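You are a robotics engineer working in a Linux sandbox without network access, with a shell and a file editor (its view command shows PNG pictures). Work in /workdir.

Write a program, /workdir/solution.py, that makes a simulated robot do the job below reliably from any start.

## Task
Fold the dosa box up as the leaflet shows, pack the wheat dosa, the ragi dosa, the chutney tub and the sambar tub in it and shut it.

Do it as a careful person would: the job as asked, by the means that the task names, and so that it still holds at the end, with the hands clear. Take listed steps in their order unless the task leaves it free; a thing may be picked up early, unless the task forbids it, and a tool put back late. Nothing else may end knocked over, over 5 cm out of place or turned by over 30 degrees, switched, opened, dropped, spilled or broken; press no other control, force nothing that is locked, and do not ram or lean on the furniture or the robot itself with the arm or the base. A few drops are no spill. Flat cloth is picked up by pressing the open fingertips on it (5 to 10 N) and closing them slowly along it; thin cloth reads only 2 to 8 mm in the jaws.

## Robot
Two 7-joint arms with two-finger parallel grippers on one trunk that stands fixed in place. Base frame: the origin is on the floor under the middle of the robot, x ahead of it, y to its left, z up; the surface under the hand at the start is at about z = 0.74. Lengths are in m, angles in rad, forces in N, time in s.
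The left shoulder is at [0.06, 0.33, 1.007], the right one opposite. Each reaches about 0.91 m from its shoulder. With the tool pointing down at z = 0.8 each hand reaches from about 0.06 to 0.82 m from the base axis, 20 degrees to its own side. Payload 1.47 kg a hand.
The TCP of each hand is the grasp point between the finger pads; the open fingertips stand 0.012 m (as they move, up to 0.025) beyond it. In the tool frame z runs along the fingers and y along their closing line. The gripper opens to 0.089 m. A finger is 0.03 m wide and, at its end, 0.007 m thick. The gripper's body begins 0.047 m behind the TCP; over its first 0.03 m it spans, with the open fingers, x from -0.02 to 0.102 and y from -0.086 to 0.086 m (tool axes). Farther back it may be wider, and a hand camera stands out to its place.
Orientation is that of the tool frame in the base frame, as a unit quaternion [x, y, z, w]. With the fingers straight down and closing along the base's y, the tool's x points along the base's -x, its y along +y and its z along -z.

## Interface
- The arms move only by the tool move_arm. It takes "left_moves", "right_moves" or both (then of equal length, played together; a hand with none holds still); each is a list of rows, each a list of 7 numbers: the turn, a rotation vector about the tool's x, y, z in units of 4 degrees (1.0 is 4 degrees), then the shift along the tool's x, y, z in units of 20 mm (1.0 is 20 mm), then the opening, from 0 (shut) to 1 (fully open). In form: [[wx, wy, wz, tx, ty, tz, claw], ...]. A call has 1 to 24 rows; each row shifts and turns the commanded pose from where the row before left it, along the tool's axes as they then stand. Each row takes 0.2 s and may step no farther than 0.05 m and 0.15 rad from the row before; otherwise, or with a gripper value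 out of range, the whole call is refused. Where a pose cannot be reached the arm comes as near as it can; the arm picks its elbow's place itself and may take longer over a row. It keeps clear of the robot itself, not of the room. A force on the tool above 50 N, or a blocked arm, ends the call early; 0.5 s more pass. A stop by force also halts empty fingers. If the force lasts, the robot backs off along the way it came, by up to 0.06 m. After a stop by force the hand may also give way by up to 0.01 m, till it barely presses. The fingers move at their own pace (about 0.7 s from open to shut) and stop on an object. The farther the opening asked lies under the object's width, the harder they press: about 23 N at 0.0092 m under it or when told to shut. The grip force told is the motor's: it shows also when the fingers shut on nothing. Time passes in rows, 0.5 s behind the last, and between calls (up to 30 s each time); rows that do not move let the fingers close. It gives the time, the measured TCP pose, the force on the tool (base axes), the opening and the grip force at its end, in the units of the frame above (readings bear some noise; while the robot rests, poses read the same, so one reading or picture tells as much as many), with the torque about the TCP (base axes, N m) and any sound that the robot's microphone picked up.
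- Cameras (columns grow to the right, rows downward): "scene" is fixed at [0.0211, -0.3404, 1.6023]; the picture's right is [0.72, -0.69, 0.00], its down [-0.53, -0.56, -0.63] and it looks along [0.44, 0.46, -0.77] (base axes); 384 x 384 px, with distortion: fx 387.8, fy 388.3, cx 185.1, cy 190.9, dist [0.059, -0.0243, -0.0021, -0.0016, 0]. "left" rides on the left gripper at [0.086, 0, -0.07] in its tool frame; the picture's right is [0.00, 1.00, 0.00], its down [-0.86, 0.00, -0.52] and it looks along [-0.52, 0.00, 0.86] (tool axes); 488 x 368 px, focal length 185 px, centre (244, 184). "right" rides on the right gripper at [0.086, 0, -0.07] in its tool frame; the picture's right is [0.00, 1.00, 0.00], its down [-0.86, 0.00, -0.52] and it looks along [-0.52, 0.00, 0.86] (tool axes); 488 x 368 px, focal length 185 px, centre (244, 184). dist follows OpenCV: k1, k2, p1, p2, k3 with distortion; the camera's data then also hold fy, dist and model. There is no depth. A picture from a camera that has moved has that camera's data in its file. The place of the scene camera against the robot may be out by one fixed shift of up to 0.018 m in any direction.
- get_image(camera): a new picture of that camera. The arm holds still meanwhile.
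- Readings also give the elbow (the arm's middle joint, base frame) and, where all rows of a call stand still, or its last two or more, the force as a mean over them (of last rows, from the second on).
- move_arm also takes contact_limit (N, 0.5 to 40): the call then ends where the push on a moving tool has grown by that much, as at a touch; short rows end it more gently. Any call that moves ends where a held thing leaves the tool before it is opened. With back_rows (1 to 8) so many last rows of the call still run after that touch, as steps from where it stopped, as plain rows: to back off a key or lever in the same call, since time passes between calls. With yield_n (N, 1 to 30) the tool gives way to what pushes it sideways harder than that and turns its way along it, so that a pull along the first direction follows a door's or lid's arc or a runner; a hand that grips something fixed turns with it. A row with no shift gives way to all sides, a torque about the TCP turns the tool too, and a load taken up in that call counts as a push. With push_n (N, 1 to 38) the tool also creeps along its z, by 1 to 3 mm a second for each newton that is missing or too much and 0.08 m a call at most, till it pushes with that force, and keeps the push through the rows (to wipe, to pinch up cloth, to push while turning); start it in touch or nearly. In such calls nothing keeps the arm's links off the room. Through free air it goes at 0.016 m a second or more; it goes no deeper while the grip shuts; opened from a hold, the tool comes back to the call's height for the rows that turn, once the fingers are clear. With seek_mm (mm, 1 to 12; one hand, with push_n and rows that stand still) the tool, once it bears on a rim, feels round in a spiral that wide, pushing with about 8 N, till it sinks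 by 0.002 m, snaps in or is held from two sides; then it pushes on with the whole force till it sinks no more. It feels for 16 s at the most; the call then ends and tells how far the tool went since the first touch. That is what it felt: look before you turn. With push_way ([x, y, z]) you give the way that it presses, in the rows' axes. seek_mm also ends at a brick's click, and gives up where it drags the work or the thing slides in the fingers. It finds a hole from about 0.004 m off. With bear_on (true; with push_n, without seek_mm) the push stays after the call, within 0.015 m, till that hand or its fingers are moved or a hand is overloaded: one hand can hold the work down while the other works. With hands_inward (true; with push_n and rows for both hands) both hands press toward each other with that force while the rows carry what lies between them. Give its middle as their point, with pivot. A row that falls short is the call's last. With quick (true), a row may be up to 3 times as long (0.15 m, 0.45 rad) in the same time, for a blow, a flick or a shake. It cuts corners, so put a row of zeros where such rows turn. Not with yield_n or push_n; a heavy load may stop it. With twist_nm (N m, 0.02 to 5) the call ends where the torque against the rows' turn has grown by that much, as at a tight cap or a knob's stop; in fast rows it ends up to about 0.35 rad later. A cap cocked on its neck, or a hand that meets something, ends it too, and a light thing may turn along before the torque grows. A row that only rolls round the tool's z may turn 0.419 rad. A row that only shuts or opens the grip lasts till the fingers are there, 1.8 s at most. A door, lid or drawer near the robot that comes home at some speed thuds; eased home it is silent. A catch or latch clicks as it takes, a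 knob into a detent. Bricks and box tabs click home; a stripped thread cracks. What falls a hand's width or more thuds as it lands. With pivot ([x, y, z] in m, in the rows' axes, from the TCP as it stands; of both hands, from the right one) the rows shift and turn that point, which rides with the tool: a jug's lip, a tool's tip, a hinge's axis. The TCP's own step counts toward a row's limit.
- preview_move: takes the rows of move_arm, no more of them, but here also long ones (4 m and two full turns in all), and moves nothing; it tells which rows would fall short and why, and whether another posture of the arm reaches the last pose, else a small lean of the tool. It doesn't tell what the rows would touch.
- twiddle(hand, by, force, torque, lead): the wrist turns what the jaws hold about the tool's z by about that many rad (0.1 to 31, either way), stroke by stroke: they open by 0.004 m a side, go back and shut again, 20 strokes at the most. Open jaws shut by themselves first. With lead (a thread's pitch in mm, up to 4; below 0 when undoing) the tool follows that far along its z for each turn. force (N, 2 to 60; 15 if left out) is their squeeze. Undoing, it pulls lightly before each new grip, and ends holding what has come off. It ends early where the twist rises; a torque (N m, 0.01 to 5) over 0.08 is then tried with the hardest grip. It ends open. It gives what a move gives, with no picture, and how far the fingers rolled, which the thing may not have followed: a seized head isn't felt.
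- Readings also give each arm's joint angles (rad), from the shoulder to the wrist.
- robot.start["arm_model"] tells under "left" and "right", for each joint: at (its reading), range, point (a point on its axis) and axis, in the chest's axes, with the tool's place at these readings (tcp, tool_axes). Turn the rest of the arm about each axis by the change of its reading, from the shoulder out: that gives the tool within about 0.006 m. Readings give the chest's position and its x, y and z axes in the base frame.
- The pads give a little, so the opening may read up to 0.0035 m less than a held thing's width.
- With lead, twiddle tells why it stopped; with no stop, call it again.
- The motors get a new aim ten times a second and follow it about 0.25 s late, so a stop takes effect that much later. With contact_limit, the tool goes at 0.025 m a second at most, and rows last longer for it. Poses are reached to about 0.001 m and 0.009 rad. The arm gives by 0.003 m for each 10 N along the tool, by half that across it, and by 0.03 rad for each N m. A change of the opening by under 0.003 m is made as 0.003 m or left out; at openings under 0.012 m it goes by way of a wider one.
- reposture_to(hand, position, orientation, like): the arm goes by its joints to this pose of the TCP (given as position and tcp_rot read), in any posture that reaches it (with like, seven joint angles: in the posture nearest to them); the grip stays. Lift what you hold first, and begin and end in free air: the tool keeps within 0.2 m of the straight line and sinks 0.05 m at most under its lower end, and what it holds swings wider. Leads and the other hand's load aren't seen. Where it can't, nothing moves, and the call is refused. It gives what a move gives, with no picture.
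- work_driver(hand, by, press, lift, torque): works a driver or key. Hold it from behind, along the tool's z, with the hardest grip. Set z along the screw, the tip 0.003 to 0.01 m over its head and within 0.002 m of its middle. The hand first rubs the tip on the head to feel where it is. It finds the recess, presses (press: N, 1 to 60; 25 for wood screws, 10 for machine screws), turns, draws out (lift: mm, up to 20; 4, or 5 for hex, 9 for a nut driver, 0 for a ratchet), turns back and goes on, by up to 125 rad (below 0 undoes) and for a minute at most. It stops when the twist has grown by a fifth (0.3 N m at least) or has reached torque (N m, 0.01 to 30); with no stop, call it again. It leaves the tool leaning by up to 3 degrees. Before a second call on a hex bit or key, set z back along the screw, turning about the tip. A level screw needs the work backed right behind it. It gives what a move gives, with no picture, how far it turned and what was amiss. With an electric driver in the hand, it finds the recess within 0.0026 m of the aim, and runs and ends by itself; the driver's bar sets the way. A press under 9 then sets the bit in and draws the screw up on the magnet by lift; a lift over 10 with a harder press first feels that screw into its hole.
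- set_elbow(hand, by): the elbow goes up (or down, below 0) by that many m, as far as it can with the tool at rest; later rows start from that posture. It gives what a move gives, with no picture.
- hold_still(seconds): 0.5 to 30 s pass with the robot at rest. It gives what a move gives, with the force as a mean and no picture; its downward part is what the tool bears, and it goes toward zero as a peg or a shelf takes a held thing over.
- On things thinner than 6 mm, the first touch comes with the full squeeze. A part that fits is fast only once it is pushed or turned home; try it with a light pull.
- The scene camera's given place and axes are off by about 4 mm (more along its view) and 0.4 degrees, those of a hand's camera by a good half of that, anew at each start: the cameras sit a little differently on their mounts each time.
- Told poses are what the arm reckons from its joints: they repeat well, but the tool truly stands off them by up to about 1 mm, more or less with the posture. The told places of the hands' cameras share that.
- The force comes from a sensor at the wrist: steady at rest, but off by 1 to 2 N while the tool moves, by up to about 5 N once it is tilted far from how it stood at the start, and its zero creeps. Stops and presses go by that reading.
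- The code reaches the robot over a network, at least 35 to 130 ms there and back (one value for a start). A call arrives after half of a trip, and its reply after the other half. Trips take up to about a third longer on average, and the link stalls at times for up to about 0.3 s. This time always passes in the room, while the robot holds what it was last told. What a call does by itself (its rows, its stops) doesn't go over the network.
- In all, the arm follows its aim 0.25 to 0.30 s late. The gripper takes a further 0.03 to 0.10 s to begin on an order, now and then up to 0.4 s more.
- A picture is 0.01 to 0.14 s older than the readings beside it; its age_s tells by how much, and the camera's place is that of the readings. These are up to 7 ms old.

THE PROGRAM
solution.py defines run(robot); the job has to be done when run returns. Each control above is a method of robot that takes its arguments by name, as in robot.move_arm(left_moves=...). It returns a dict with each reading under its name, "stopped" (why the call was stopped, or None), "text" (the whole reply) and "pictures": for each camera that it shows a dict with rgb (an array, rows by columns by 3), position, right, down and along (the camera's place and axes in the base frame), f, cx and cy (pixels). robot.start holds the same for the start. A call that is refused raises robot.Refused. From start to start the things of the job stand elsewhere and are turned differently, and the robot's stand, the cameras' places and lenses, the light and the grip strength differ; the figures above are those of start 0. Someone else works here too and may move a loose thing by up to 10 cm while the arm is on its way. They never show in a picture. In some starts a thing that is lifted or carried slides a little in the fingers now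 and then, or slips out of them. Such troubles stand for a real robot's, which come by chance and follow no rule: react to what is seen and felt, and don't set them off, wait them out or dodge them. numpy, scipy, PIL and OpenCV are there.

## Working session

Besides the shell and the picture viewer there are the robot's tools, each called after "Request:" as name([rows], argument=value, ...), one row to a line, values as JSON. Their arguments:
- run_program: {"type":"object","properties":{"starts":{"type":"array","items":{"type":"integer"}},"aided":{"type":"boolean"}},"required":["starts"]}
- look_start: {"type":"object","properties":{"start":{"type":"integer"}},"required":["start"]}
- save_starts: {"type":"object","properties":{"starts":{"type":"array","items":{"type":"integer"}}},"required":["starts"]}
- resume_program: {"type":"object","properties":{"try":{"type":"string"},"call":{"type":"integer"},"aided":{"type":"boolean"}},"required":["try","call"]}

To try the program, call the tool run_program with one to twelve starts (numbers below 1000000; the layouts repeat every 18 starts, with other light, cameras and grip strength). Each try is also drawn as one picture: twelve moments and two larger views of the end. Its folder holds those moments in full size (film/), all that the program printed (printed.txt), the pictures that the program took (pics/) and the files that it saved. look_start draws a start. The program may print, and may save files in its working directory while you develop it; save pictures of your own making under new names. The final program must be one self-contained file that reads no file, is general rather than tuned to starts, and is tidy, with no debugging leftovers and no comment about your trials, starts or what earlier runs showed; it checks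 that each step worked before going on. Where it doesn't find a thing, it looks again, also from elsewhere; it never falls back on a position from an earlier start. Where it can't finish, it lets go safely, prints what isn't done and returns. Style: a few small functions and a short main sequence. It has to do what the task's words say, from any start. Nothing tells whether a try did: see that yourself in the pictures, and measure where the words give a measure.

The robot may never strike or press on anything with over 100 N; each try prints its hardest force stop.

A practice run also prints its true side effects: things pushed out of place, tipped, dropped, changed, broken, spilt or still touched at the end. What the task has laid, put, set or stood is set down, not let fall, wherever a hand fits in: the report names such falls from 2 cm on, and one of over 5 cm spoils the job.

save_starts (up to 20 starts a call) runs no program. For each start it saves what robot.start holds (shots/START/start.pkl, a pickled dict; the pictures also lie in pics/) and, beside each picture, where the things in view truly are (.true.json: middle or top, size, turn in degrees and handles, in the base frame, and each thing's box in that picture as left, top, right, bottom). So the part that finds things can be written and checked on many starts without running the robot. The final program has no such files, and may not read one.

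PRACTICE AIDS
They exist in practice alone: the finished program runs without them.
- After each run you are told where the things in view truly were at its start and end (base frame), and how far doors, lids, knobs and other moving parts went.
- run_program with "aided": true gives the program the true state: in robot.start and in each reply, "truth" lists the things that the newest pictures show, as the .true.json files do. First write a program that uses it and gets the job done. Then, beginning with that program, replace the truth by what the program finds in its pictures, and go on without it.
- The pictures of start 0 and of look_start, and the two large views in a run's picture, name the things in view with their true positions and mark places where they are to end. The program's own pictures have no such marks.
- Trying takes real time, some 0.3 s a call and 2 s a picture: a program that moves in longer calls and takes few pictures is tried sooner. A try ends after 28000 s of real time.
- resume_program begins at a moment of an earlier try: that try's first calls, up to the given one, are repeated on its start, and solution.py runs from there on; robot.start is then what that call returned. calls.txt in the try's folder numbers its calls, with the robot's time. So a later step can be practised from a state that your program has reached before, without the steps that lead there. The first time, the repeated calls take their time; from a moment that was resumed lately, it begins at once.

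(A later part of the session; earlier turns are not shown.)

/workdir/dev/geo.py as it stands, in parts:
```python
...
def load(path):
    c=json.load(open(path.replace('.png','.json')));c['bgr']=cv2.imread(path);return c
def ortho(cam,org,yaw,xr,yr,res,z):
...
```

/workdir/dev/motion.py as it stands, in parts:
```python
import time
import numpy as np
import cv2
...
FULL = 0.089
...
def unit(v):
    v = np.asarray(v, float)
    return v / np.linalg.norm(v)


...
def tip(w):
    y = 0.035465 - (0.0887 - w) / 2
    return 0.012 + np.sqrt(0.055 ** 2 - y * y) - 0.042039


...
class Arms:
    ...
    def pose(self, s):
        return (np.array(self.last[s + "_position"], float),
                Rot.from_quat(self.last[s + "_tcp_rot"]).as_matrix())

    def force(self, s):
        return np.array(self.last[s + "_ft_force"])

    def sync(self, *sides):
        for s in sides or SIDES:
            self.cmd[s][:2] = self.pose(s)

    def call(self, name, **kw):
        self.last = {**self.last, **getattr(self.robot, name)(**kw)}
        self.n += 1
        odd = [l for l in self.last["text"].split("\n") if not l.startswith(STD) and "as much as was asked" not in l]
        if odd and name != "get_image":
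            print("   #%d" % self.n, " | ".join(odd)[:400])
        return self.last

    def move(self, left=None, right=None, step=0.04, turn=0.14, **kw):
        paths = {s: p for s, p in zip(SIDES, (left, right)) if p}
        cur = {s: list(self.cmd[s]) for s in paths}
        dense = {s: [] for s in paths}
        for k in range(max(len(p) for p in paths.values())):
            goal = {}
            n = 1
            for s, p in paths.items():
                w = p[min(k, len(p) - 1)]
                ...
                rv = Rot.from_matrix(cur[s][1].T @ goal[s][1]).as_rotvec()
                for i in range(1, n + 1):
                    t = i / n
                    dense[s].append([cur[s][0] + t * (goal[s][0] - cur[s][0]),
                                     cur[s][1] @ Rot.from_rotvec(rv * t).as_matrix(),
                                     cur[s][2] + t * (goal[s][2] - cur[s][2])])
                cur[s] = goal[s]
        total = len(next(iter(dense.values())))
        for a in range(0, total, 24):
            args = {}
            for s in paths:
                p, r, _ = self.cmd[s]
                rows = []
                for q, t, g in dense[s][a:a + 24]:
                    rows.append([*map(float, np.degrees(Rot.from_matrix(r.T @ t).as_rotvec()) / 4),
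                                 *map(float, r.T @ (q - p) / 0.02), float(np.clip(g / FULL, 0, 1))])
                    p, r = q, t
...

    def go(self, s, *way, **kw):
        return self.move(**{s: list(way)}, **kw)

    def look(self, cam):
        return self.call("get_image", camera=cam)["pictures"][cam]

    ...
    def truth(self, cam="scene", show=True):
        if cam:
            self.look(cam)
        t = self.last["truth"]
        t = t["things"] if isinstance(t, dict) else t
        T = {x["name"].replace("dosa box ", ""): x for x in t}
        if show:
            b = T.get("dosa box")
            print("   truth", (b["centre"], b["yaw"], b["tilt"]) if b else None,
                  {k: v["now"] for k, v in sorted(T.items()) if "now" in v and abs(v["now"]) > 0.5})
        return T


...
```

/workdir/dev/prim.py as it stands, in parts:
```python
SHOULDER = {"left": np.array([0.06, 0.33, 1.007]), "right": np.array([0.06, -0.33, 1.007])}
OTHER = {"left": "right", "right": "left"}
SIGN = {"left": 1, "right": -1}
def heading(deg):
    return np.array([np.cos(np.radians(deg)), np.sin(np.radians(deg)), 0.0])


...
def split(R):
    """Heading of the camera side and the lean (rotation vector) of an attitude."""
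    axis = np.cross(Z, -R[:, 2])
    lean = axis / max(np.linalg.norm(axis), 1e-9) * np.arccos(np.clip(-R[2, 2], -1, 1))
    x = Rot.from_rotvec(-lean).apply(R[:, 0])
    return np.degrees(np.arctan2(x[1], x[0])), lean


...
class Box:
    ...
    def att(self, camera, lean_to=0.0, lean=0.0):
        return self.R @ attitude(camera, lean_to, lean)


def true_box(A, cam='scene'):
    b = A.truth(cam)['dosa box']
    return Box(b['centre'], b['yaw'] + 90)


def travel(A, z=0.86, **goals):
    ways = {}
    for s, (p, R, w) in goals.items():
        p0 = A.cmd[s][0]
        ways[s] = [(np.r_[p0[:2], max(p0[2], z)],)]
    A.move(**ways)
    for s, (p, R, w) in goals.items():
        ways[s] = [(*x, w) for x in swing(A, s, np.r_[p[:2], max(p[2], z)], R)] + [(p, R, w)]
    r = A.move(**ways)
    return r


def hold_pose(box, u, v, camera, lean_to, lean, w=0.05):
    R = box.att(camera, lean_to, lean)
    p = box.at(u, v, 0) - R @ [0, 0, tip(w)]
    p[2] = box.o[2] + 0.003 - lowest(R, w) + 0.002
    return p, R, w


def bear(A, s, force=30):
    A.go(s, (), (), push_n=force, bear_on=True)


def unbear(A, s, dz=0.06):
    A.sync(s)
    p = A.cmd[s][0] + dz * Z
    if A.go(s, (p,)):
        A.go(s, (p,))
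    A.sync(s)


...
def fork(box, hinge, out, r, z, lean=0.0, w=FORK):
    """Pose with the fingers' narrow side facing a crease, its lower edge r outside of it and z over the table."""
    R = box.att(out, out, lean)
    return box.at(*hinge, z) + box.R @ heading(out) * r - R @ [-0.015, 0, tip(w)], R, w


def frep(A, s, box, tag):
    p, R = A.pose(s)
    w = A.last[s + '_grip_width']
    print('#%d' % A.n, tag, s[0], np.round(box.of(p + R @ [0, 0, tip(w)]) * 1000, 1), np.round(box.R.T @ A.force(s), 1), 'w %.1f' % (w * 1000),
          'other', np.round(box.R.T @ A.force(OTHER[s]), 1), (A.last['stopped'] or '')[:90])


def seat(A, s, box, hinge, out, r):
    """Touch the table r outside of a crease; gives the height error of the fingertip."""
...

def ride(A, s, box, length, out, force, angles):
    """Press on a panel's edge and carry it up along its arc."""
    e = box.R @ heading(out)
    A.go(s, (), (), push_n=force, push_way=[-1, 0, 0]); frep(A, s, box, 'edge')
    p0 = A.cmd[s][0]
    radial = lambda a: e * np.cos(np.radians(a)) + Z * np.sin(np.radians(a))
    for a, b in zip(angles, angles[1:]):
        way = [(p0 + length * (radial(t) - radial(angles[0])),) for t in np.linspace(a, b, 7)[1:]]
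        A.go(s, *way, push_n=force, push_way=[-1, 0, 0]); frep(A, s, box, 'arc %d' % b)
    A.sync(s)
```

```bash
cd /workdir; head -20 runs/011_start0/printed.txt | cut -c1-220; ls runs/011_start0/pics | grep png | tr '\n' ' '
```

```text
   truth ([0.45, 0.211, 0.741], -105.0, 0) {'right side': 62.4}
#3 push 125 r [ -0.  -96.5  34.2] [-0.4 -4.   0.7] w 30.4 other [-7.2  2.9 30.2] 
   truth ([0.45, 0.211, 0.741], -105.0, 0) {'right side': 123.1}
#5 held r [  0.4 -96.3  34.2] [ 0.4 -3.8  0.2] w 30.4 other [-7.   2.7 30.1] 
#6 rel r [  -0.3 -151.9   34.1] [0.4 0.2 0. ] w 30.1 other [-6.8  2.4 29.9] 
   truth ([0.451, 0.211, 0.741], -105.0, 0) {'right side': 72.9}
#9 push 145 r [  0.7 -87.5  26.6] [-1.3 -9.   5.5] w 30.4 other [-6.4  2.7 29.7] 
   truth ([0.451, 0.211, 0.741], -105.0, 0) {'right back ear': -13.1, 'right front ear': -13.1, 'right side': 141.2}
#11 rel r [  -0.4 -150.9   33.7] [ 0.5 -0.2 -0.1] w 30.1 other [-6.5  2.3 29.7] 
   truth ([0.451, 0.211, 0.741], -105.0, 0) {'right back ear': -1.2, 'right front ear': -1.2, 'right side': 78.8}
#14 push 160 r [  1.7 -83.8  22.3] [ -2.5 -13.8  13. ] w 31.6 other [-6.1  3.  29.3] 
   truth ([0.451, 0.211, 0.741], -105.0, 0) {'right back ear': -34.1, 'right front ear': -34.2, 'right side': 149.0}
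   #16 stopped in row 7 (right hand): the held thing left the tool; the commanded pose is now the measured one
#16 rel r [   0.6 -110.    40.1] [ 0.7 -1.3  0.8] w 30.4 other [-6.   2.  30.3] stopped in row 7 (right hand): the held thing left the tool; the commanded pose is now the
   truth ([0.451, 0.211, 0.741], -105.0, 0) {'right back ear': -18.8, 'right front ear': -18.8, 'right side': 101.5}
#19 push 170 r [  0.7 -80.1  15.8] [ -2.8 -10.7  12.2] w 31.6 other [-5.9  3.2 29.3] 
   truth ([0.451, 0.211, 0.741], -105.0, 0) {'right back ear': -74.6, 'right front ear': -74.7, 'right side': 160.0}
#21 rel r [  -0.2 -151.2   33.8] [ 0.3  0.1 -0.3] w 30.1 other [-6.1  2.7 29.8] 
   truth ([0.451, 0.211, 0.741], -105.0, 0) {'right back ear': -35.7, 'right front ear': -35.7, 'right side': 88.7}
#24 push 176 r [  1.6 -80.1  14.6] [ -3.3 -15.6  19.2] w 31.6 other [-5.3  3.3 28.5] 
040_right.png 041_right.png 045_right.png 049_right.png 053_right.png 055_right.png 059_right.png 061_right.png 065_right.png 067_right.png 071_right.png 073_right.png 077_right.png 081_right.png 084_right.png 
```

View /workdir/runs/011_start0/film.png

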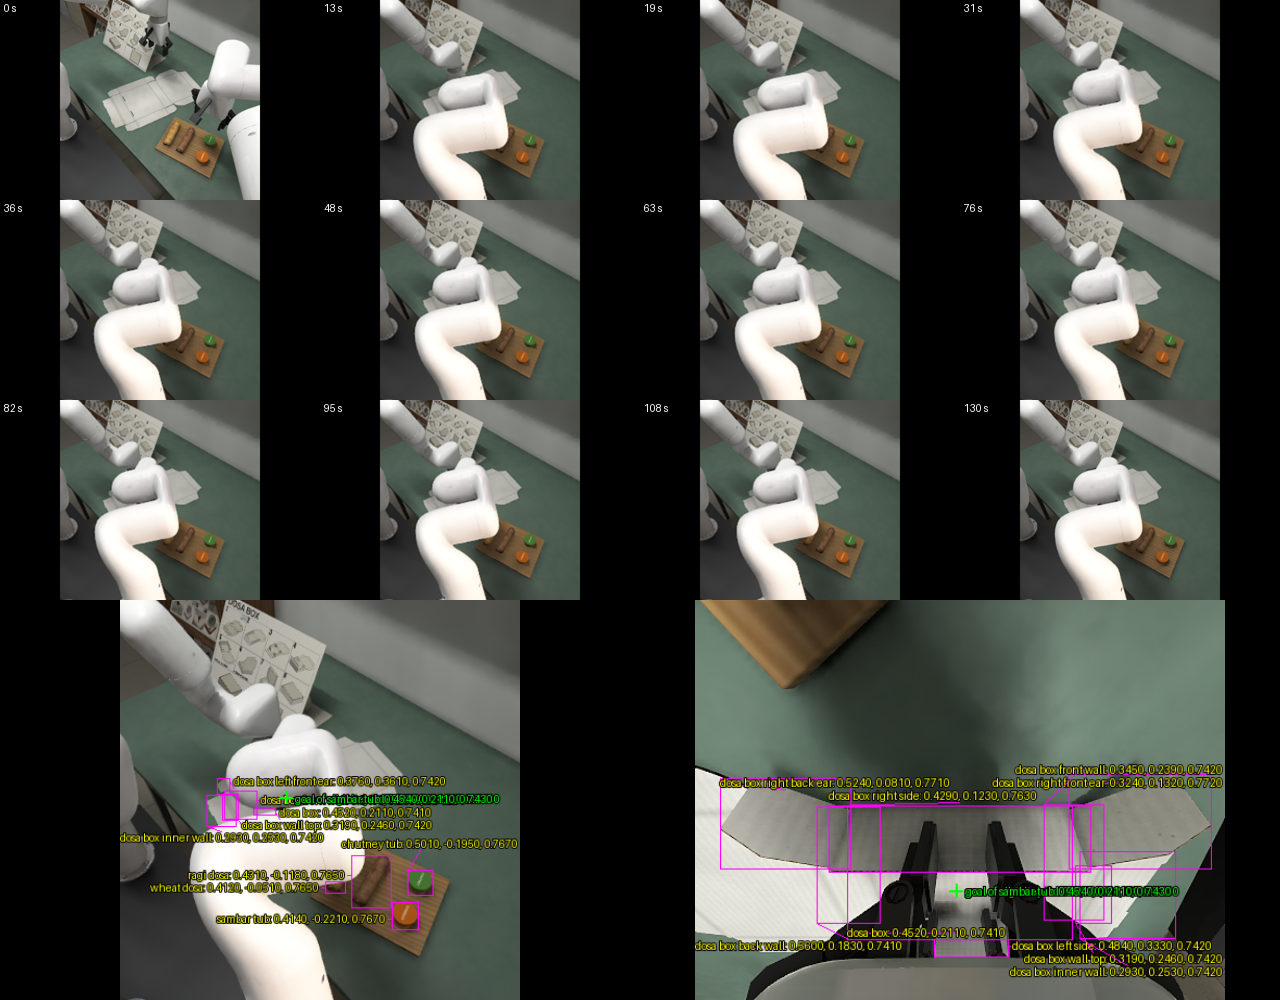

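```bash
cd /workdir
python3 - <<'E'
s=open('dev/motion.py').read()
old=s[s.index("        for a in range(0, total, 24):"):s.index("    def go(self")]
new='''        a = 0
        while a < total:
            args = {}
            for s in paths:
                p, r, _ = self.cmd[s]
                rows = []
                for q, t, g in dense[s][a:a + 24]:
                    rows.append([*map(float, np.degrees(Rot.from_matrix(r.T @ t).as_rotvec()) / 4),
                                 *map(float, r.T @ (q - p) / 0.02), float(np.clip(g / FULL, 0, 1))])
                    p, r = q, t
                args[s + "_moves"] = rows
                self.cmd[s] = [p, r, g]
            self.call("move_arm", **args, **kw)
            why = self.last["stopped"] or ("short" if "short" in self.last["text"] else None)
            if not why:
                a += 24
                continue
            self.sync(*paths)
            if carrying or "left the tool" not in why:
                return why
            a += max(int(re.search(r"row (\\d+)", why).group(1)) - 1, 0)
            rest = {s: [tuple(x) for x in dense[s][a:]] for s in paths}
            return self.move(**rest, step=step * 1.01, turn=turn * 1.01, **kw)
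        return None

'''
s=s.replace(old,new).replace("turn=0.14, **kw):","turn=0.14, carrying=False, **kw):").replace("import time\n","import re\nimport time\n")
open('dev/motion.py','w').write(s)
E
cat > dev/t8.py <<'E'

def run(robot):
    A = Arms(robot)
    box = true_box(A, 'right')
    s = 'right'; g = -1
    hinge, out = (0, g * 0.1015), g * 90
    F = lambda r, z, lean=0: fork(box, hinge, out, r, z, lean)
    def at(a, rad=0.039):
        r = np.radians(a)
        return F(rad * np.cos(r) + 0.0015 * np.sin(r), 0.0015 + rad * np.sin(r) - 0.0015 * np.cos(r))
    for a, hold in ((134, 0), (134, 5), (134, 10), (134, 15), (134, 30), (134, 30)):
        way = [F(0.01, 0.036)] + [at(t) for t in np.linspace(90, a, 4)]
        A.go(s, *way, (), step=0.012); frep(A, s, box, 'push %d' % a)
        if hold:
            t0 = time.time(); A.call('hold_still', seconds=hold); frep(A, s, box, 'held %d in %.1f' % (hold, time.time() - t0))
        else: A.truth(s)
        A.go(s, *way[::-1], F(0.03, 0.034), step=0.02); A.sync(s); box = true_box(A, s)
    A.call('hold_still', seconds=30); A.truth(s)
E
cat dev/motion.py dev/prim.py dev/t8.py > solution.py
```

```text
(no output)
```

Request:
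resume_program(try="runs/010_start0", call=32, aided=true)

```text
start 0: the program ran to its end; ended at 193 s after 27 calls; force stops 0; side effects: dosa box is still touched; picture: runs/012_start0/film.png
truly, at the start (base frame, m): dosa box middle [0.447, 0.21, 0.741], turned -105.0 degrees; wheat dosa middle [0.412, -0.051, 0.765], turned -161.0 degrees; dosa box inside top [0.448, 0.209, 0.743], turned -105.0 degrees; ragi dosa middle [0.431, -0.118, 0.765], turned -166.0 degrees; chutney tub middle [0.501, -0.195, 0.767], turned -164.0 degrees; sambar tub middle [0.414, -0.221, 0.767], turned -164.0 degrees; dosa box left back ear middle [0.586, 0.302, 0.741], turned to 0.0 degrees (shut 90.0, open 0.0); dosa box back wall middle [0.554, 0.181, 0.741], turned to -0.0 degrees (shut 90.0, open 0.0); dosa box left lid wing middle [0.688, 0.264, 0.741], turned to 0.0 degrees (shut 90.0, open 0.0); dosa box lid middle [0.656, 0.154, 0.741], turned to 0.0 degrees (shut 90.0, open 0.0); dosa box left side middle [0.479, 0.331, 0.741], turned to 0.0 degrees (shut 90.0, open 0.0); parts board middle [0.438, -0.141, 0.745], turned -164.0 degrees; dosa box right back ear middle [0.521, 0.06, 0.741], turned to 0.0 degrees (shut 90.0, open 0.0); dosa box lid flap middle [0.753, 0.127, 0.741], turned to 0.0 degrees (shut 90.0, open 0.0); dosa box right lid wing middle [0.629, 0.041, 0.741], turned to 0.0 degrees (shut 90.0, open 0.0); dosa box right side middle [0.414, 0.088, 0.741], turned to 0.0 degrees (shut 90.0, open 0.0)
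truly, at the end (base frame, m): dosa box middle [0.453, 0.21, 0.741], turned -105.0 degrees; wheat dosa middle [0.412, -0.051, 0.765], turned -161.0 degrees; dosa box inside top [0.454, 0.209, 0.743], turned -105.0 degrees; ragi dosa middle [0.431, -0.118, 0.765], turned -166.0 degrees; chutney tub middle [0.501, -0.195, 0.767], turned -164.0 degrees; sambar tub middle [0.414, -0.221, 0.767], turned -164.0 degrees; dosa box right side middle [0.425, 0.107, 0.765], turned to 79.2 degrees (shut 90.0, open 0.0); dosa box left side middle [0.485, 0.331, 0.742], turned to 0.0 degrees (shut 90.0, open 0.0); dosa box front wall middle [0.346, 0.239, 0.742], turned to 0.0 degrees (shut 90.0, open 0.0); dosa box back wall middle [0.56, 0.181, 0.741], turned to 0.0 degrees (shut 90.0, open 0.0); dosa box right back ear middle [0.532, 0.079, 0.765], turned to 0.0 degrees (shut 90.0, open 0.0); dosa box right front ear middle [0.317, 0.137, 0.765], turned to 0.0 degrees (shut 90.0, open 0.0); dosa box left back ear middle [0.592, 0.302, 0.742], turned to 0.0 degrees (shut 90.0, open 0.0); dosa box left front ear middle [0.377, 0.36, 0.742], turned to 0.0 degrees (shut 90.0, open 0.0); dosa box wall top middle [0.319, 0.246, 0.742], turned to -0.0 degrees (shut 90.0, open 0.0); dosa box inner wall middle [0.293, 0.253, 0.742], turned to -0.0 degrees (shut 90.0, open 0.0)
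truly, parts that move: dosa box left back ear turns from 90 (shut) to 0 (open) degrees: 0 at the start, 0 to 0 on the way, 0 at the end; dosa box back wall turns from 90 (shut) to 0 (open) degrees: -0 at the start, -0 to -0 on the way, 0 at the end; dosa box left lid wing turns from 90 (shut) to 0 (open) degrees: 0 at the start, 0 to 0 on the way, 0 at the end; dosa box lid turns from 90 (shut) to 0 (open) degrees: 0 at the start, 0 to 0 on the way, -0 at the end; dosa box left side turns from 90 (shut) to 0 (open) degrees: 0 at the start, 0 to 0 on the way, 0 at the end; dosa box right back ear turns from 90 (shut) to 0 (open) degrees: 0 at the start, 0 to 0 on the way, 0 at the end; dosa box lid flap turns from 90 (shut) to 0 (open) degrees: 0 at the start, 0 to 0 on the way, 0 at the end; dosa box right lid wing turns from 90 (shut) to 0 (open) degrees: 0 at the start, 0 to 0 on the way, 0 at the end
   truth ([0.45, 0.211, 0.741], -105.0, 0) {'right side': 62.4}
#2 push 134 r [ -0.1 -91.9  30.2] [-0.  -4.2  1.2] w 30.1 other [-7.3  2.7 30.4] 
   truth ([0.45, 0.211, 0.741], -105.0, 0) {'right side': 132.8}
   truth ([0.45, 0.211, 0.741], -105.0, 0) {'right side': 68.6}
#6 push 134 r [  0.6 -91.8  30.8] [ 0.2 -3.8  1.6] w 30.4 other [-7.1  2.5 30.3] 
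#7 held 5 in 9.8 r [  0.6 -91.7  30.7] [ 0.3 -3.3  1.3] w 30.4 other [-7.   2.5 30. ] 
   truth ([0.45, 0.211, 0.741], -105.0, 0) {'right side': 77.1}
#10 push 134 r [  0.6 -91.6  31.4] [-0.9 -3.1  1.3] w 30.4 other [-7.   2.6 30. ] 
#11 held 10 in 18.8 r [  0.8 -91.2  31.1] [-0.6 -2.8  1.2] w 30.4 other [-6.6  2.7 30.2] 
   truth ([0.451, 0.211, 0.741], -105.0, 0) {'right side': 78.5}
#14 push 134 r [  0.3 -90.9  31.1] [ 0.1 -3.5  0.7] w 30.1 other [-6.2  2.4 30. ] 
#15 held 15 in 26.5 r [  0.6 -90.8  31.1] [ 0.5 -3.2  0.7] w 30.4 other [-5.9  2.4 29.7] 
   truth ([0.451, 0.211, 0.741], -105.0, 0) {'right side': 79.2}
#18 push 134 r [  0.6 -91.2  31.9] [ 1.  -1.6  1.7] w 30.4 other [-5.9  2.3 29.8] 
#19 held 30 in 49.9 r [  0.6 -91.6  31.9] [ 1.8 -2.5  2.4] w 30.4 other [-5.3  2.2 29.4] 
   truth ([0.452, 0.21, 0.741], -105.0, 0) {'right side': 79.2}
#22 push 134 r [  0.3 -91.   31.1] [-0.7 -3.5  0.8] w 30.1 other [-5.1  2.  29.5] 
#23 held 30 in 51.0 r [  0.9 -90.8  31. ] [ 0.1 -2.9  0.4] w 30.1 other [-5.   1.9 28.8] 
   truth ([0.452, 0.21, 0.741], -105.0, 0) {'right side': 79.2}
   truth ([0.453, 0.21, 0.741], -105.0, 0) {'right side': 79.2}
```

```bash
cd /workdir
python3 - <<'E'
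import sys; sys.path.insert(0,'dev')
from geo import *
import pickle
ims=[]
for k in range(18):
    st=pickle.load(open(f'shots/{k}/start.pkl','rb'))
    c=dict(st['pictures']['scene']); c['bgr']=np.ascontiguousarray(c['rgb'][:,:,::-1])
    res=0.004
    im=ortho(c,(0,0),np.pi/2,(-0.6,0.7),(-1.1,-0.1),res,0.741)
    im=np.ascontiguousarray(im[::-1,::-1])
    # rows: x from 1.1 (top) to 0.1 ; cols: y from .7 (left) to -.6
    px=lambda x,y:(int((0.7-y)/res),int((1.1-x)/res))
    for s in (1,-1): cv2.circle(im,px(0.06,0.33*s),int(0.69/res),(0,0,255) if s>0 else (255,0,0),1)
    cv2.putText(im,str(k),(5,20),0,0.7,(0,255,255),2)
    ims.append(im)
cv2.imwrite('/tmp/a.png',np.vstack([np.hstack(ims[i:i+5]+[ims[0]*0]*(5-len(ims[i:i+5]))) for i in range(0,18,5)]))
E
```

```text
(no output)
```

View /tmp/a.png

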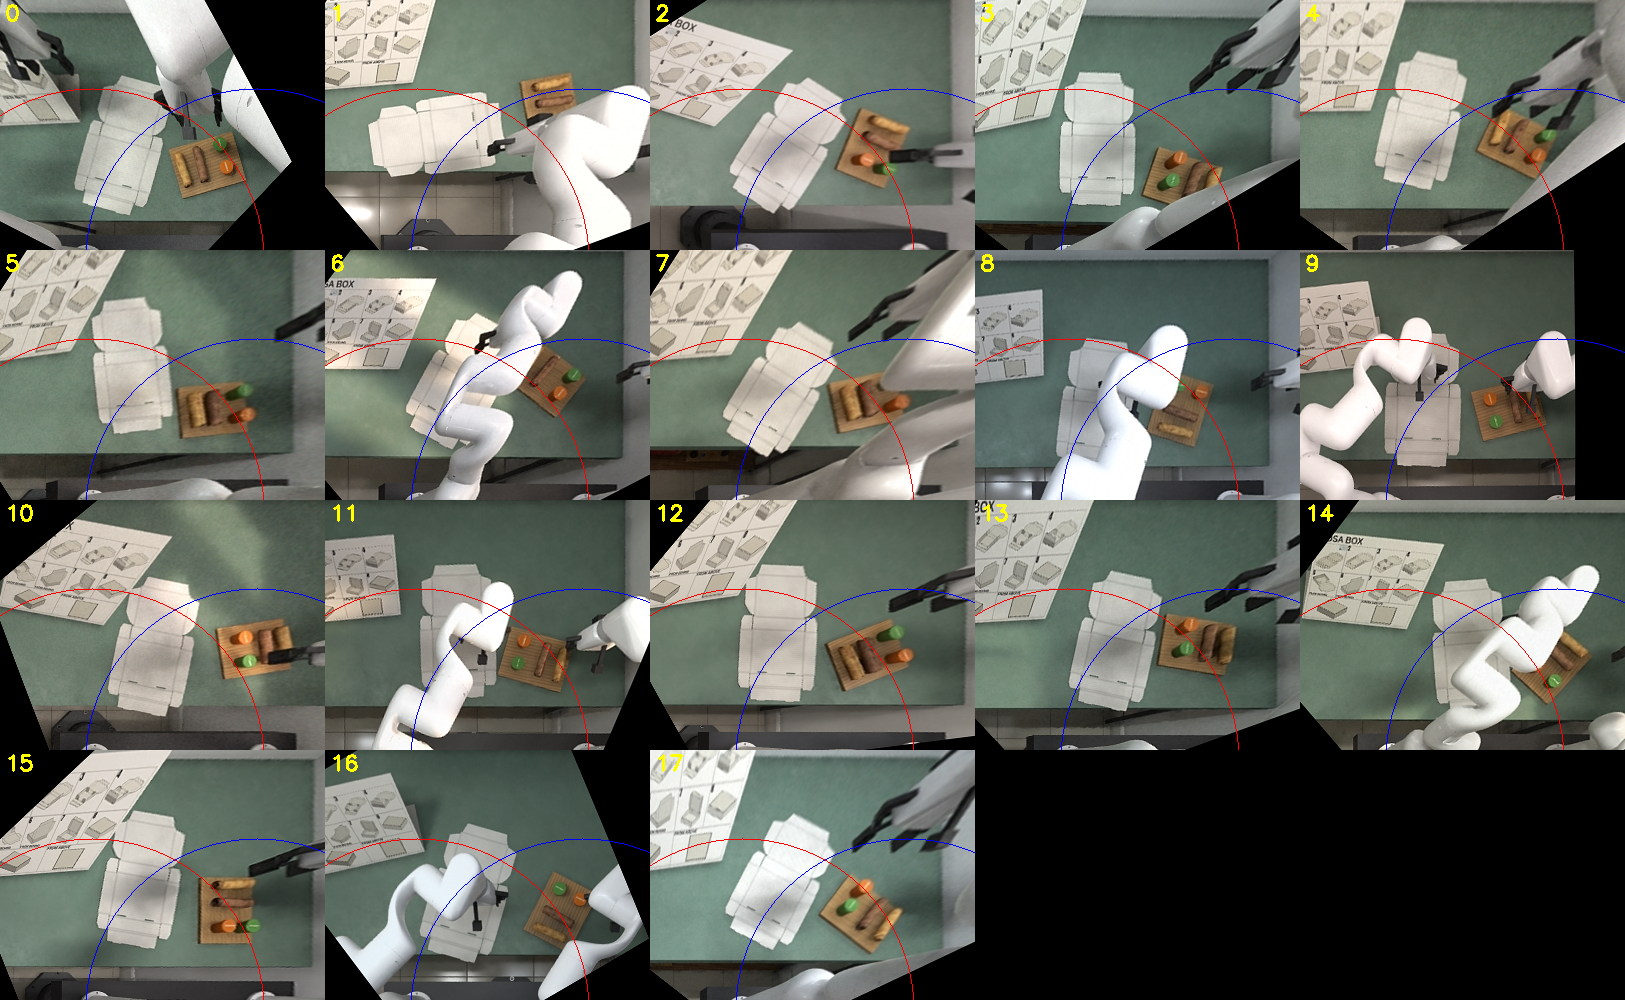

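```bash
cd /workdir
python3 - <<'E'
s=open('dev/prim.py').read()
i=s.index('def bear(');j=s.index('def unbear')
s=s[:i]+'''def bear(A, s, force=30):
    """Press the card onto the table and keep pressing."""
    p, R, _ = A.cmd[s]
    flat = np.array([1, 1, 0])
    way = unit(-Z + 0.12 * unit((SHOULDER[s] - p) * flat) - 0.3 * R[:, 2] * flat)
    A.go(s, (), (), push_n=force, bear_on=True, push_way=list(R.T @ way))
    print('   bear', s, A.force(s))


'''+s[j:]
s=s.replace('''    if A.go(s, (p,)):
        A.go(s, (p,))
''','''    A.go(s, (p,))
''')
s=s.replace('''    r = A.move(**ways)
    return r
''','''    r = A.move(**ways)
    A.sync(*goals)
    return r
''')
i=s.index('def ride(')
s=s[:i]+'''def ride(A, s, box, hinge, out, length, force, angles):
    """Press on a panel's edge and carry it up along its arc; gives how far outside of its place the edge was felt."""
    e = box.R @ heading(out)
    A.go(s, (), (), push_n=force, push_way=[-1, 0, 0]); frep(A, s, box, 'edge')
    felt = (A.pose(s)[0] - fork(box, hinge, out, length, 0)[0]) @ e
    p0 = A.cmd[s][0]
    radial = lambda a: e * np.cos(np.radians(a)) + Z * np.sin(np.radians(a))
    for a, b in zip(angles, angles[1:]):
        way = [(p0 + length * (radial(t) - radial(angles[0])),) for t in np.linspace(a, b, 7)[1:]]
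        A.go(s, *way, push_n=force, push_way=[-1, 0, 0]); frep(A, s, box, 'arc %d' % b)
    A.sync(s)
    return felt


def lift(A, s, box, hinge, out, length, force):
    """Raise a flat panel by its edge to some 50 degrees; gives the crease's place as felt."""
    dz = seat(A, s, box, hinge, out, length + 0.009)
    F = lambda r, z: fork(box, hinge, out, length + r, z + dz)
    A.go(s, F(0.009, 0.0004), F(0.003, 0.0004))
    hinge = hinge + ride(A, s, box, hinge, out, length, force, (0, 28)) * heading(out)[:2]
    A.go(s, F(0.008, length * 0.45), (), F(0.009, 0.003), step=0.015); A.sync(s)
    A.go(s, F(0.003, 0.001))
    return hinge + ride(A, s, box, hinge, out, length, force * 0.85, (6, 30, 52)) * heading(out)[:2]


def arc(box, hinge, out, radius, deg):
    """Fork pose that holds a panel at this angle."""
    a = np.radians(deg)
    return fork(box, hinge, out, radius * np.cos(a) + 0.0015 * np.sin(a), 0.0015 + radius * np.sin(a) - 0.0015 * np.cos(a))


def fold_side(A, box, s):
    g, h = SIGN[s], OTHER[s]
    hinge, out, L = np.array([0, g * 0.1015]), g * 90, 0.0485
    travel(A, 0.87, **{h: hold_pose(box, 0, -g * 0.04, -out, -out, 10), s: fork(box, hinge, out, L + 0.009, 0.005)})
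    bear(A, h)
    hinge = lift(A, s, box, hinge, out, L, 13)
    way = [fork(box, hinge, out, 0.022, 0.036)] + [arc(box, hinge, out, 0.039, a) for a in (90, 115, 139)]
    A.go(s, *way, step=0.006)
    A.call('hold_still', seconds=6); frep(A, s, box, 'held'); A.truth(s)
    A.go(s, *way[::-1], fork(box, hinge, out, 0.025, 0.08), step=0.02)
    A.sync(s)


def fold_ears(A, box, s):
    g = SIGN[s]
    R = box.att(g * 90)
    for end in (-1, 1):
        def F(deg, z=0.036):
            c, n = np.cos(np.radians(deg)), np.sin(np.radians(deg))
            off = 0.0015 + 0.009 * abs(n) + 0.015 * abs(c)
            return box.at(end * (0.0833 + 0.042 * c + off * n), g * (0.107 - 0.042 * n + off * c), z) + tip(0) * Z, R, 0
        travel(A, 0.85, **{s: F(-15)})
        A.go(s, *[F(a) for a in (10, 35, 60, 90, 115)], step=0.008)
        A.call('hold_still', seconds=4); frep(A, s, box, 'ear'); A.truth(s)
        A.go(s, F(90), F(55), F(45, 0.08), step=0.02); A.truth(s)
'''
open('dev/prim.py','w').write(s)
E
cat > dev/t9.py <<'E'

def run(robot):
    A = Arms(robot)
    box = true_box(A, None)
    fold_side(A, box, 'right')
    unbear(A, 'left')
    box = true_box(A, 'left')
    fold_side(A, box, 'left')
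    box = true_box(A, 'left')
    fold_ears(A, box, 'left')
    unbear(A, 'right')
    box = true_box(A, 'right')
    travel(A, 0.87, left=hold_pose(box, 0, 0.035, 90, 90, 10), right=fork(box, (-0.1, -0.1), -90, 0.03, 0.09))
    bear(A, 'left', 15)
    fold_ears(A, box, 'right')
    unbear(A, 'left', 0.1)
    A.truth('left')
E
cat dev/motion.py dev/prim.py dev/t9.py > solution.py
```

```text
(no output)
```

Request:
run_program(starts=[0], aided=true)

```text
start 0: the program ran to its end; ended at 133 s after 74 calls; force stops 0; side effects: none; picture: runs/013_start0/film.png
truly, at the start (base frame, m): dosa box middle [0.447, 0.21, 0.741], turned -105.0 degrees; wheat dosa middle [0.412, -0.051, 0.765], turned -161.0 degrees; dosa box inside top [0.448, 0.209, 0.743], turned -105.0 degrees; ragi dosa middle [0.431, -0.118, 0.765], turned -166.0 degrees; chutney tub middle [0.501, -0.195, 0.767], turned -164.0 degrees; sambar tub middle [0.414, -0.221, 0.767], turned -164.0 degrees; dosa box left back ear middle [0.586, 0.302, 0.741], turned to 0.0 degrees (shut 90.0, open 0.0); dosa box back wall middle [0.554, 0.181, 0.741], turned to -0.0 degrees (shut 90.0, open 0.0); dosa box left lid wing middle [0.688, 0.264, 0.741], turned to 0.0 degrees (shut 90.0, open 0.0); dosa box lid middle [0.656, 0.154, 0.741], turned to 0.0 degrees (shut 90.0, open 0.0); dosa box left side middle [0.479, 0.331, 0.741], turned to 0.0 degrees (shut 90.0, open 0.0); parts board middle [0.438, -0.141, 0.745], turned -164.0 degrees; dosa box right back ear middle [0.521, 0.06, 0.741], turned to 0.0 degrees (shut 90.0, open 0.0); dosa box lid flap middle [0.753, 0.127, 0.741], turned to 0.0 degrees (shut 90.0, open 0.0); dosa box right lid wing middle [0.629, 0.041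, 0.741], turned to 0.0 degrees (shut 90.0, open 0.0); dosa box right side middle [0.414, 0.088, 0.741], turned to 0.0 degrees (shut 90.0, open 0.0)
truly, at the end (base frame, m): dosa box middle [0.453, 0.215, 0.742], turned -105.0 degrees; wheat dosa middle [0.412, -0.051, 0.765], turned -161.0 degrees; dosa box inside top [0.454, 0.215, 0.743], turned -105.0 degrees; ragi dosa middle [0.431, -0.118, 0.765], turned -166.0 degrees; chutney tub middle [0.501, -0.195, 0.767], turned -164.0 degrees; sambar tub middle [0.414, -0.221, 0.767], turned -164.0 degrees; dosa box right back ear middle [0.523, 0.113, 0.769], turned to 65.7 degrees (shut 90.0, open 0.0); dosa box left side middle [0.48, 0.317, 0.765], turned to 79.9 degrees (shut 90.0, open 0.0); dosa box back wall middle [0.56, 0.187, 0.741], turned to -0.0 degrees (shut 90.0, open 0.0); dosa box left back ear middle [0.564, 0.269, 0.769], turned to 67.9 degrees (shut 90.0, open 0.0); dosa box left front ear middle [0.381, 0.316, 0.77], turned to 66.6 degrees (shut 90.0, open 0.0); dosa box right lid wing middle [0.635, 0.047, 0.742], turned to 0.0 degrees (shut 90.0, open 0.0); dosa box right side middle [0.426, 0.113, 0.765], turned to 81.1 degrees (shut 90.0, open 0.0); dosa box lid middle [0.662, 0.16, 0.741], turned to 0.0 degrees (shut 90.0, open 0.0); dosa box front wall middle [0.345, 0.244, 0.742], turned to 0.0 degrees (shut 90.0, open 0.0); dosa box right front ear middle [0.341, 0.163, 0.769], turned to 67.5 degrees (shut 90.0, open 0.0)
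truly, parts that move: dosa box left back ear turns from 90 (shut) to 0 (open) degrees: 0 at the start, -7.9 to 118.8 on the way, 67.9 at the end; dosa box back wall turns from 90 (shut) to 0 (open) degrees: -0 at the start, -0 to -0 on the way, -0 at the end; dosa box left lid wing turns from 90 (shut) to 0 (open) degrees: 0 at the start, 0 to 0 on the way, 0 at the end; dosa box lid turns from 90 (shut) to 0 (open) degrees: 0 at the start, 0 to 0 on the way, 0 at the end; dosa box left side turns from 90 (shut) to 0 (open) degrees: 0 at the start, 0 to 138.3 on the way, 79.9 at the end; dosa box right back ear turns from 90 (shut) to 0 (open) degrees: 0 at the start, -7.2 to 118.5 on the way, 65.7 at the end; dosa box lid flap turns from 90 (shut) to 0 (open) degrees: 0 at the start, 0 to 0 on the way, 0 at the end; dosa box right lid wing turns from 90 (shut) to 0 (open) degrees: 0 at the start, 0 to 0 on the way, 0 at the end
.0, 0) {'left back ear': -0.6, 'left front ear': -0.6, 'left side': 81.0, 'right back ear': -0.7, 'right front ear': -0.6, 'right side': 80.8}
#41 ear l [-79.3  62.1  35.3] [-0.7 -0.4  0.4] w 0.0 other [-3.4 -7.1 30.5] 
   truth ([0.452, 0.215, 0.741], -105.0, 0) {'left back ear': -0.6, 'left front ear': 116.9, 'left side': 84.5, 'right back ear': -0.7, 'right front ear': -0.6, 'right side': 80.8}
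   truth ([0.452, 0.215, 0.741], -105.0, 0) {'left back ear': -0.6, 'left front ear': 66.7, 'left side': 78.7, 'right back ear': -0.7, 'right front ear': -0.6, 'right side': 80.8}
#48 ear l [80.2 62.3 36.3] [ 0.6 -0.5  1.1] w 0.0 other [-3.7 -6.9 30.6] 
   truth ([0.452, 0.215, 0.741], -105.0, 0) {'left back ear': 118.8, 'left front ear': 66.7, 'left side': 90.3, 'right back ear': -0.6, 'right front ear': -0.6, 'right side': 80.8}
   truth ([0.452, 0.215, 0.741], -105.0, 0) {'left back ear': 67.9, 'left front ear': 66.7, 'left side': 80.0, 'right back ear': -0.6, 'right front ear': -0.6, 'right side': 80.8}
   #52 stopped in row 2 (right hand): the held thing left the tool; the commanded pose is now the measured one
   truth ([0.452, 0.215, 0.742], -105.0, 0) {'left back ear': 67.9, 'left front ear': 66.7, 'left side': 80.0, 'right back ear': -0.6, 'right front ear': -0.6, 'right side': 80.8}
   bear left [-4.5 -3.4 19.3]
#61 ear r [-80.1 -61.8  36.3] [-0.2 -0.1  0.6] w 0.0 other [-2.2 -2.3 15.5] 
   truth ([0.452, 0.215, 0.741], -105.0, 0) {'left back ear': 67.9, 'left front ear': 66.6, 'left side': 80.0, 'right back ear': -0.6, 'right front ear': 118.2, 'right side': 90.6}
   truth ([0.452, 0.215, 0.741], -105.0, 0) {'left back ear': 67.9, 'left front ear': 66.6, 'left side': 80.0, 'right back ear': -0.6, 'right front ear': 67.5, 'right side': 80.2}
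#68 ear r [ 79.1 -61.9  37.3] [0.4 1.2 1.9] w 0.0 other [-2.5 -2.4 15.6] 
   truth ([0.453, 0.215, 0.741], -105.0, 0) {'left back ear': 67.9, 'left front ear': 66.6, 'left side': 79.9, 'right back ear': 118.5, 'right front ear': 67.5, 'right side': 91.1}
   truth ([0.453, 0.215, 0.741], -105.0, 0) {'left back ear': 67.9, 'left front ear': 66.6, 'left side': 79.9, 'right back ear': 65.7, 'right front ear': 67.5, 'right side': 81.1}
   #72 stopped in row 3 (left hand): the held thing left the tool; the commanded pose is now the measured one
   truth ([0.453, 0.215, 0.742], -105.0, 0) {'left back ear': 67.9, 'left front ear': 66.6, 'left side': 79.9, 'right back ear': 65.7, 'right front ear': 67.5, 'right side': 81.1}
```

View /workdir/runs/013_start0/film.png

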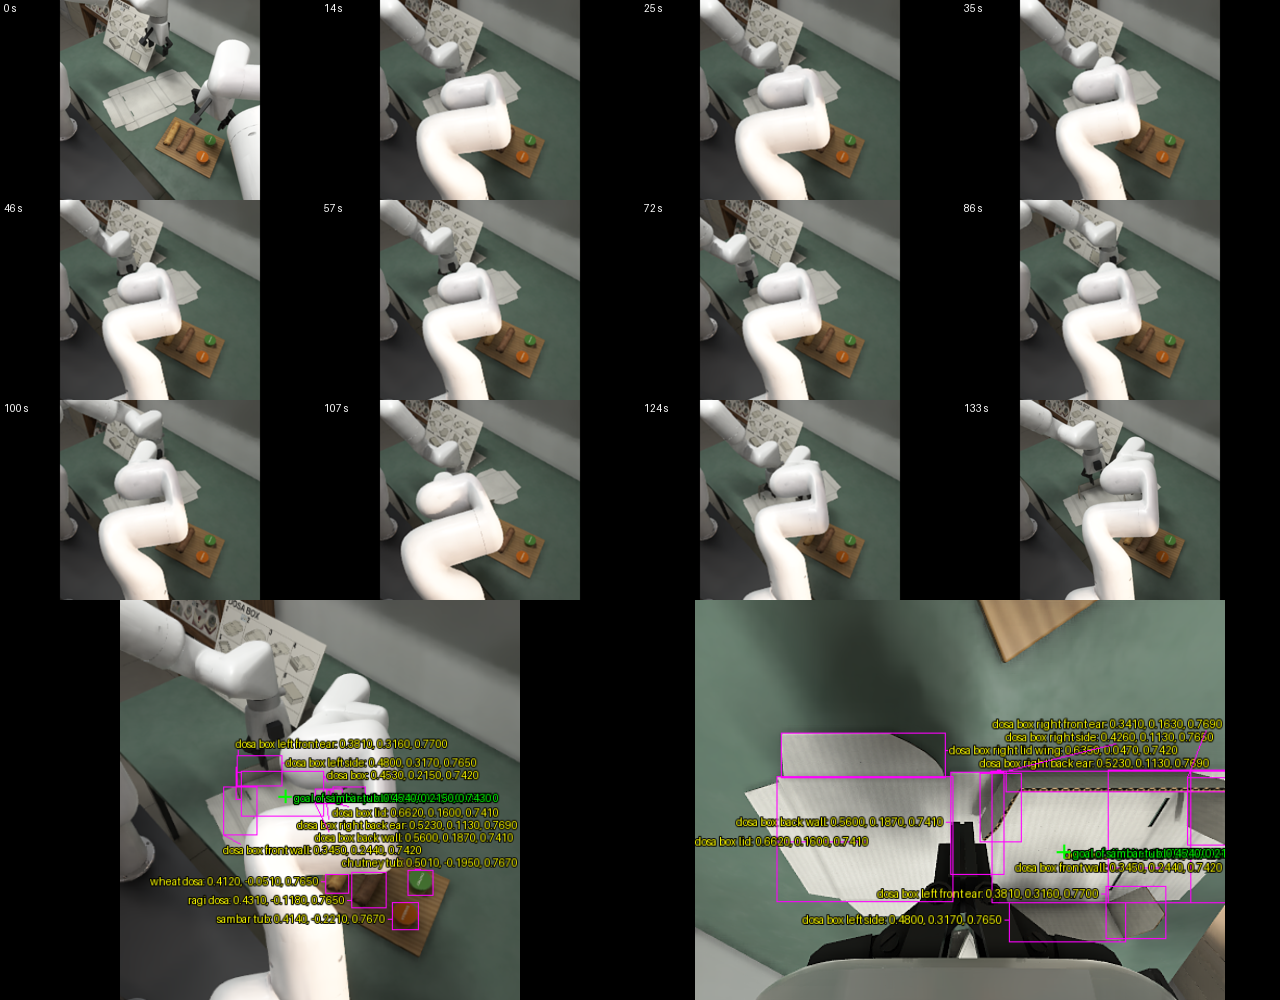

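```bash
cd /workdir; head -32 runs/013_start0/printed.txt | cut -c1-170
```

```text
   truth ([0.447, 0.21, 0.741], -105.0, 0) {}
   bear left [-5.5 -3.2 21.6]
#7 edge r [   1.5 -162.5    0.2] [ 0.8 -8.8  3.6] w 30.4 other [-6.3 -2.8 31. ] 
#8 arc 28 r [   2.2 -156.5   18.6] [  1.  -10.8  -1.5] w 30.1 other [-5.4  1.1 29.1] 
#11 edge r [   0.5 -159.9    0.3] [-1.  -7.2  1.6] w 30.1 other [-4.7  0.8 29.3] 
#12 arc 30 r [   1.  -156.6   16.2] [  0.5 -10.3  -1.5] w 30.1 other [-4.9  1.5 29.1] 
#13 arc 52 r [   1.1 -145.7   33.3] [-0.4 -8.6  2.2] w 30.1 other [-4.6  1.4 28.9] 
#15 held r [ -0.2 -81.9  29.9] [ 1.  -6.6  1.9] w 30.1 other [-5.4  2.1 31.5] 
   truth ([0.451, 0.214, 0.741], -105.0, 0) {'right back ear': -7.2, 'right front ear': -7.2, 'right side': 138.0}
   #18 stopped in row 2 (left hand): the held thing left the tool; the commanded pose is now the measured one
   truth ([0.451, 0.214, 0.742], -105.0, 0) {'right back ear': -0.7, 'right front ear': -0.6, 'right side': 80.8}
   bear right [-1.8 -2.9 12.6]
#26 edge l [ -0.1 165.1   1.4] [-0.7 10.5 -0.3] w 30.1 other [-3.8 -8.4 30.1] 
#27 arc 28 l [ -0.1 158.7  24.7] [-0.5 10.   0.5] w 30.1 other [-4.8 -9.  31.8] 
#30 edge l [  0.3 164.3   2.4] [-0.6  8.8  0.9] w 30.1 other [-4.1 -8.3 31.4] 
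#31 arc 30 l [  0.5 157.2  21.4] [-0.4  9.5  0.6] w 30.1 other [-4.3 -8.4 31.2] 
#32 arc 52 l [  0.4 143.3  35.4] [0.3 5.2 1.1] w 30.1 other [-4.  -8.1 31. ] 
#34 held l [ 0.1 88.  29.1] [-0.   7.   2.7] w 29.5 other [-4.1 -7.9 31.3] 
   truth ([0.452, 0.215, 0.741], -105.0, 0) {'left back ear': -7.9, 'left front ear': -7.9, 'left side': 138.3, 'right back ear': -0.7, 'right front ear': -0.6, 'right si
   truth ([0.452, 0.215, 0.741], -105.0, 0) {'left back ear': -0.6, 'left front ear': -0.6, 'left side': 81.0, 'right back ear': -0.7, 'right front ear': -0.6, 'right sid
#41 ear l [-79.3  62.1  35.3] [-0.7 -0.4  0.4] w 0.0 other [-3.4 -7.1 30.5] 
   truth ([0.452, 0.215, 0.741], -105.0, 0) {'left back ear': -0.6, 'left front ear': 116.9, 'left side': 84.5, 'right back ear': -0.7, 'right front ear': -0.6, 'right si
   truth ([0.452, 0.215, 0.741], -105.0, 0) {'left back ear': -0.6, 'left front ear': 66.7, 'left side': 78.7, 'right back ear': -0.7, 'right front ear': -0.6, 'right sid
#48 ear l [80.2 62.3 36.3] [ 0.6 -0.5  1.1] w 0.0 other [-3.7 -6.9 30.6] 
   truth ([0.452, 0.215, 0.741], -105.0, 0) {'left back ear': 118.8, 'left front ear': 66.7, 'left side': 90.3, 'right back ear': -0.6, 'right front ear': -0.6, 'right si
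   truth ([0.452, 0.215, 0.741], -105.0, 0) {'left back ear': 67.9, 'left front ear': 66.7, 'left side': 80.0, 'right back ear': -0.6, 'right front ear': -0.6, 'right sid
   #52 stopped in row 2 (right hand): the held thing left the tool; the commanded pose is now the measured one
   truth ([0.452, 0.215, 0.742], -105.0, 0) {'left back ear': 67.9, 'left front ear': 66.7, 'left side': 80.0, 'right back ear': -0.6, 'right front ear': -0.6, 'right sid
   bear left [-4.5 -3.4 19.3]
#61 ear r [-80.1 -61.8  36.3] [-0.2 -0.1  0.6] w 0.0 other [-2.2 -2.3 15.5] 
   truth ([0.452, 0.215, 0.741], -105.0, 0) {'left back ear': 67.9, 'left front ear': 66.6, 'left side': 80.0, 'right back ear': -0.6, 'right front ear': 118.2, 'right si
   truth ([0.452, 0.215, 0.741], -105.0, 0) {'left back ear': 67.9, 'left front ear': 66.6, 'left side': 80.0, 'right back ear': -0.6, 'right front ear': 67.5, 'right sid
```

```bash
cd /workdir; cat > dev/t10.py <<'E'

def run(robot):
    A = Arms(robot)
    box = true_box(A, 'left')
    s, h = 'right', 'left'
    hinge, out, L = np.array([-0.0865, 0]), 180, 0.1015
    A.go(h, (A.cmd[h][0] + [0.03, 0.03, 0],))
    travel(A, 0.87, **{h: hold_pose(box, 0.04, 0.03, 45, 45, 15, 0.04), s: fork(box, hinge, out, L + 0.009, 0.005)})
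    print(A.last['left_joint angles'], A.last['right_joint angles'], A.last['left_elbow'], A.last['right_elbow'])
    bear(A, h)
    hinge = lift(A, s, box, hinge, out, L, 8)
    A.truth(h)
    F = lambda u, z: fork(box, hinge, out, -u, z)
    A.go(s, F(-0.04, 0.086), F(-0.0015, 0.094), (), step=0.008); frep(A, s, box, 'up'); A.truth(h)
    for a in (20, 45, 70, 90):
        r = np.radians(a)
        A.go(s, F(0.045 * np.sin(r) - 0.0015 * np.cos(r), 0.0495 + 0.045 * np.cos(r) + 0.0015 * np.sin(r)), (), step=0.005); frep(A, s, box, 'over %d' % a); A.truth(h)
    for a in (90, 110, 130):
        r = np.radians(a)
        A.go(s, F(0.037 + 0.038 * np.sin(r) - 0.0015 * np.cos(r), 0.0495 + 0.038 * np.cos(r) + 0.0015 * np.sin(r)), (), step=0.005); frep(A, s, box, 'down %d' % a); A.truth(h)
    A.call('hold_still', seconds=3)
    A.go(s, F(0.075, 0.06), F(0.06, 0.12), step=0.015); A.truth(h); A.truth(s)
E
cat dev/motion.py dev/prim.py dev/t10.py > solution.py
python3 - <<'E'
s=open('/workdir/dev/motion.py').read()
s=s.replace('''                  {k: v["now"] for k, v in sorted(T.items()) if "now" in v and abs(v["now"]) > 0.5})''','''                  " ".join("%s=%.0f" % ("".join(w[0] for w in k.split()), v["now"]) for k, v in sorted(T.items()) if "now" in v and abs(v["now"]) > 1))''')
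open('/workdir/dev/motion.py','w').write(s)
E
cat dev/motion.py dev/prim.py dev/t10.py > solution.py
```

```text
(no output)
```

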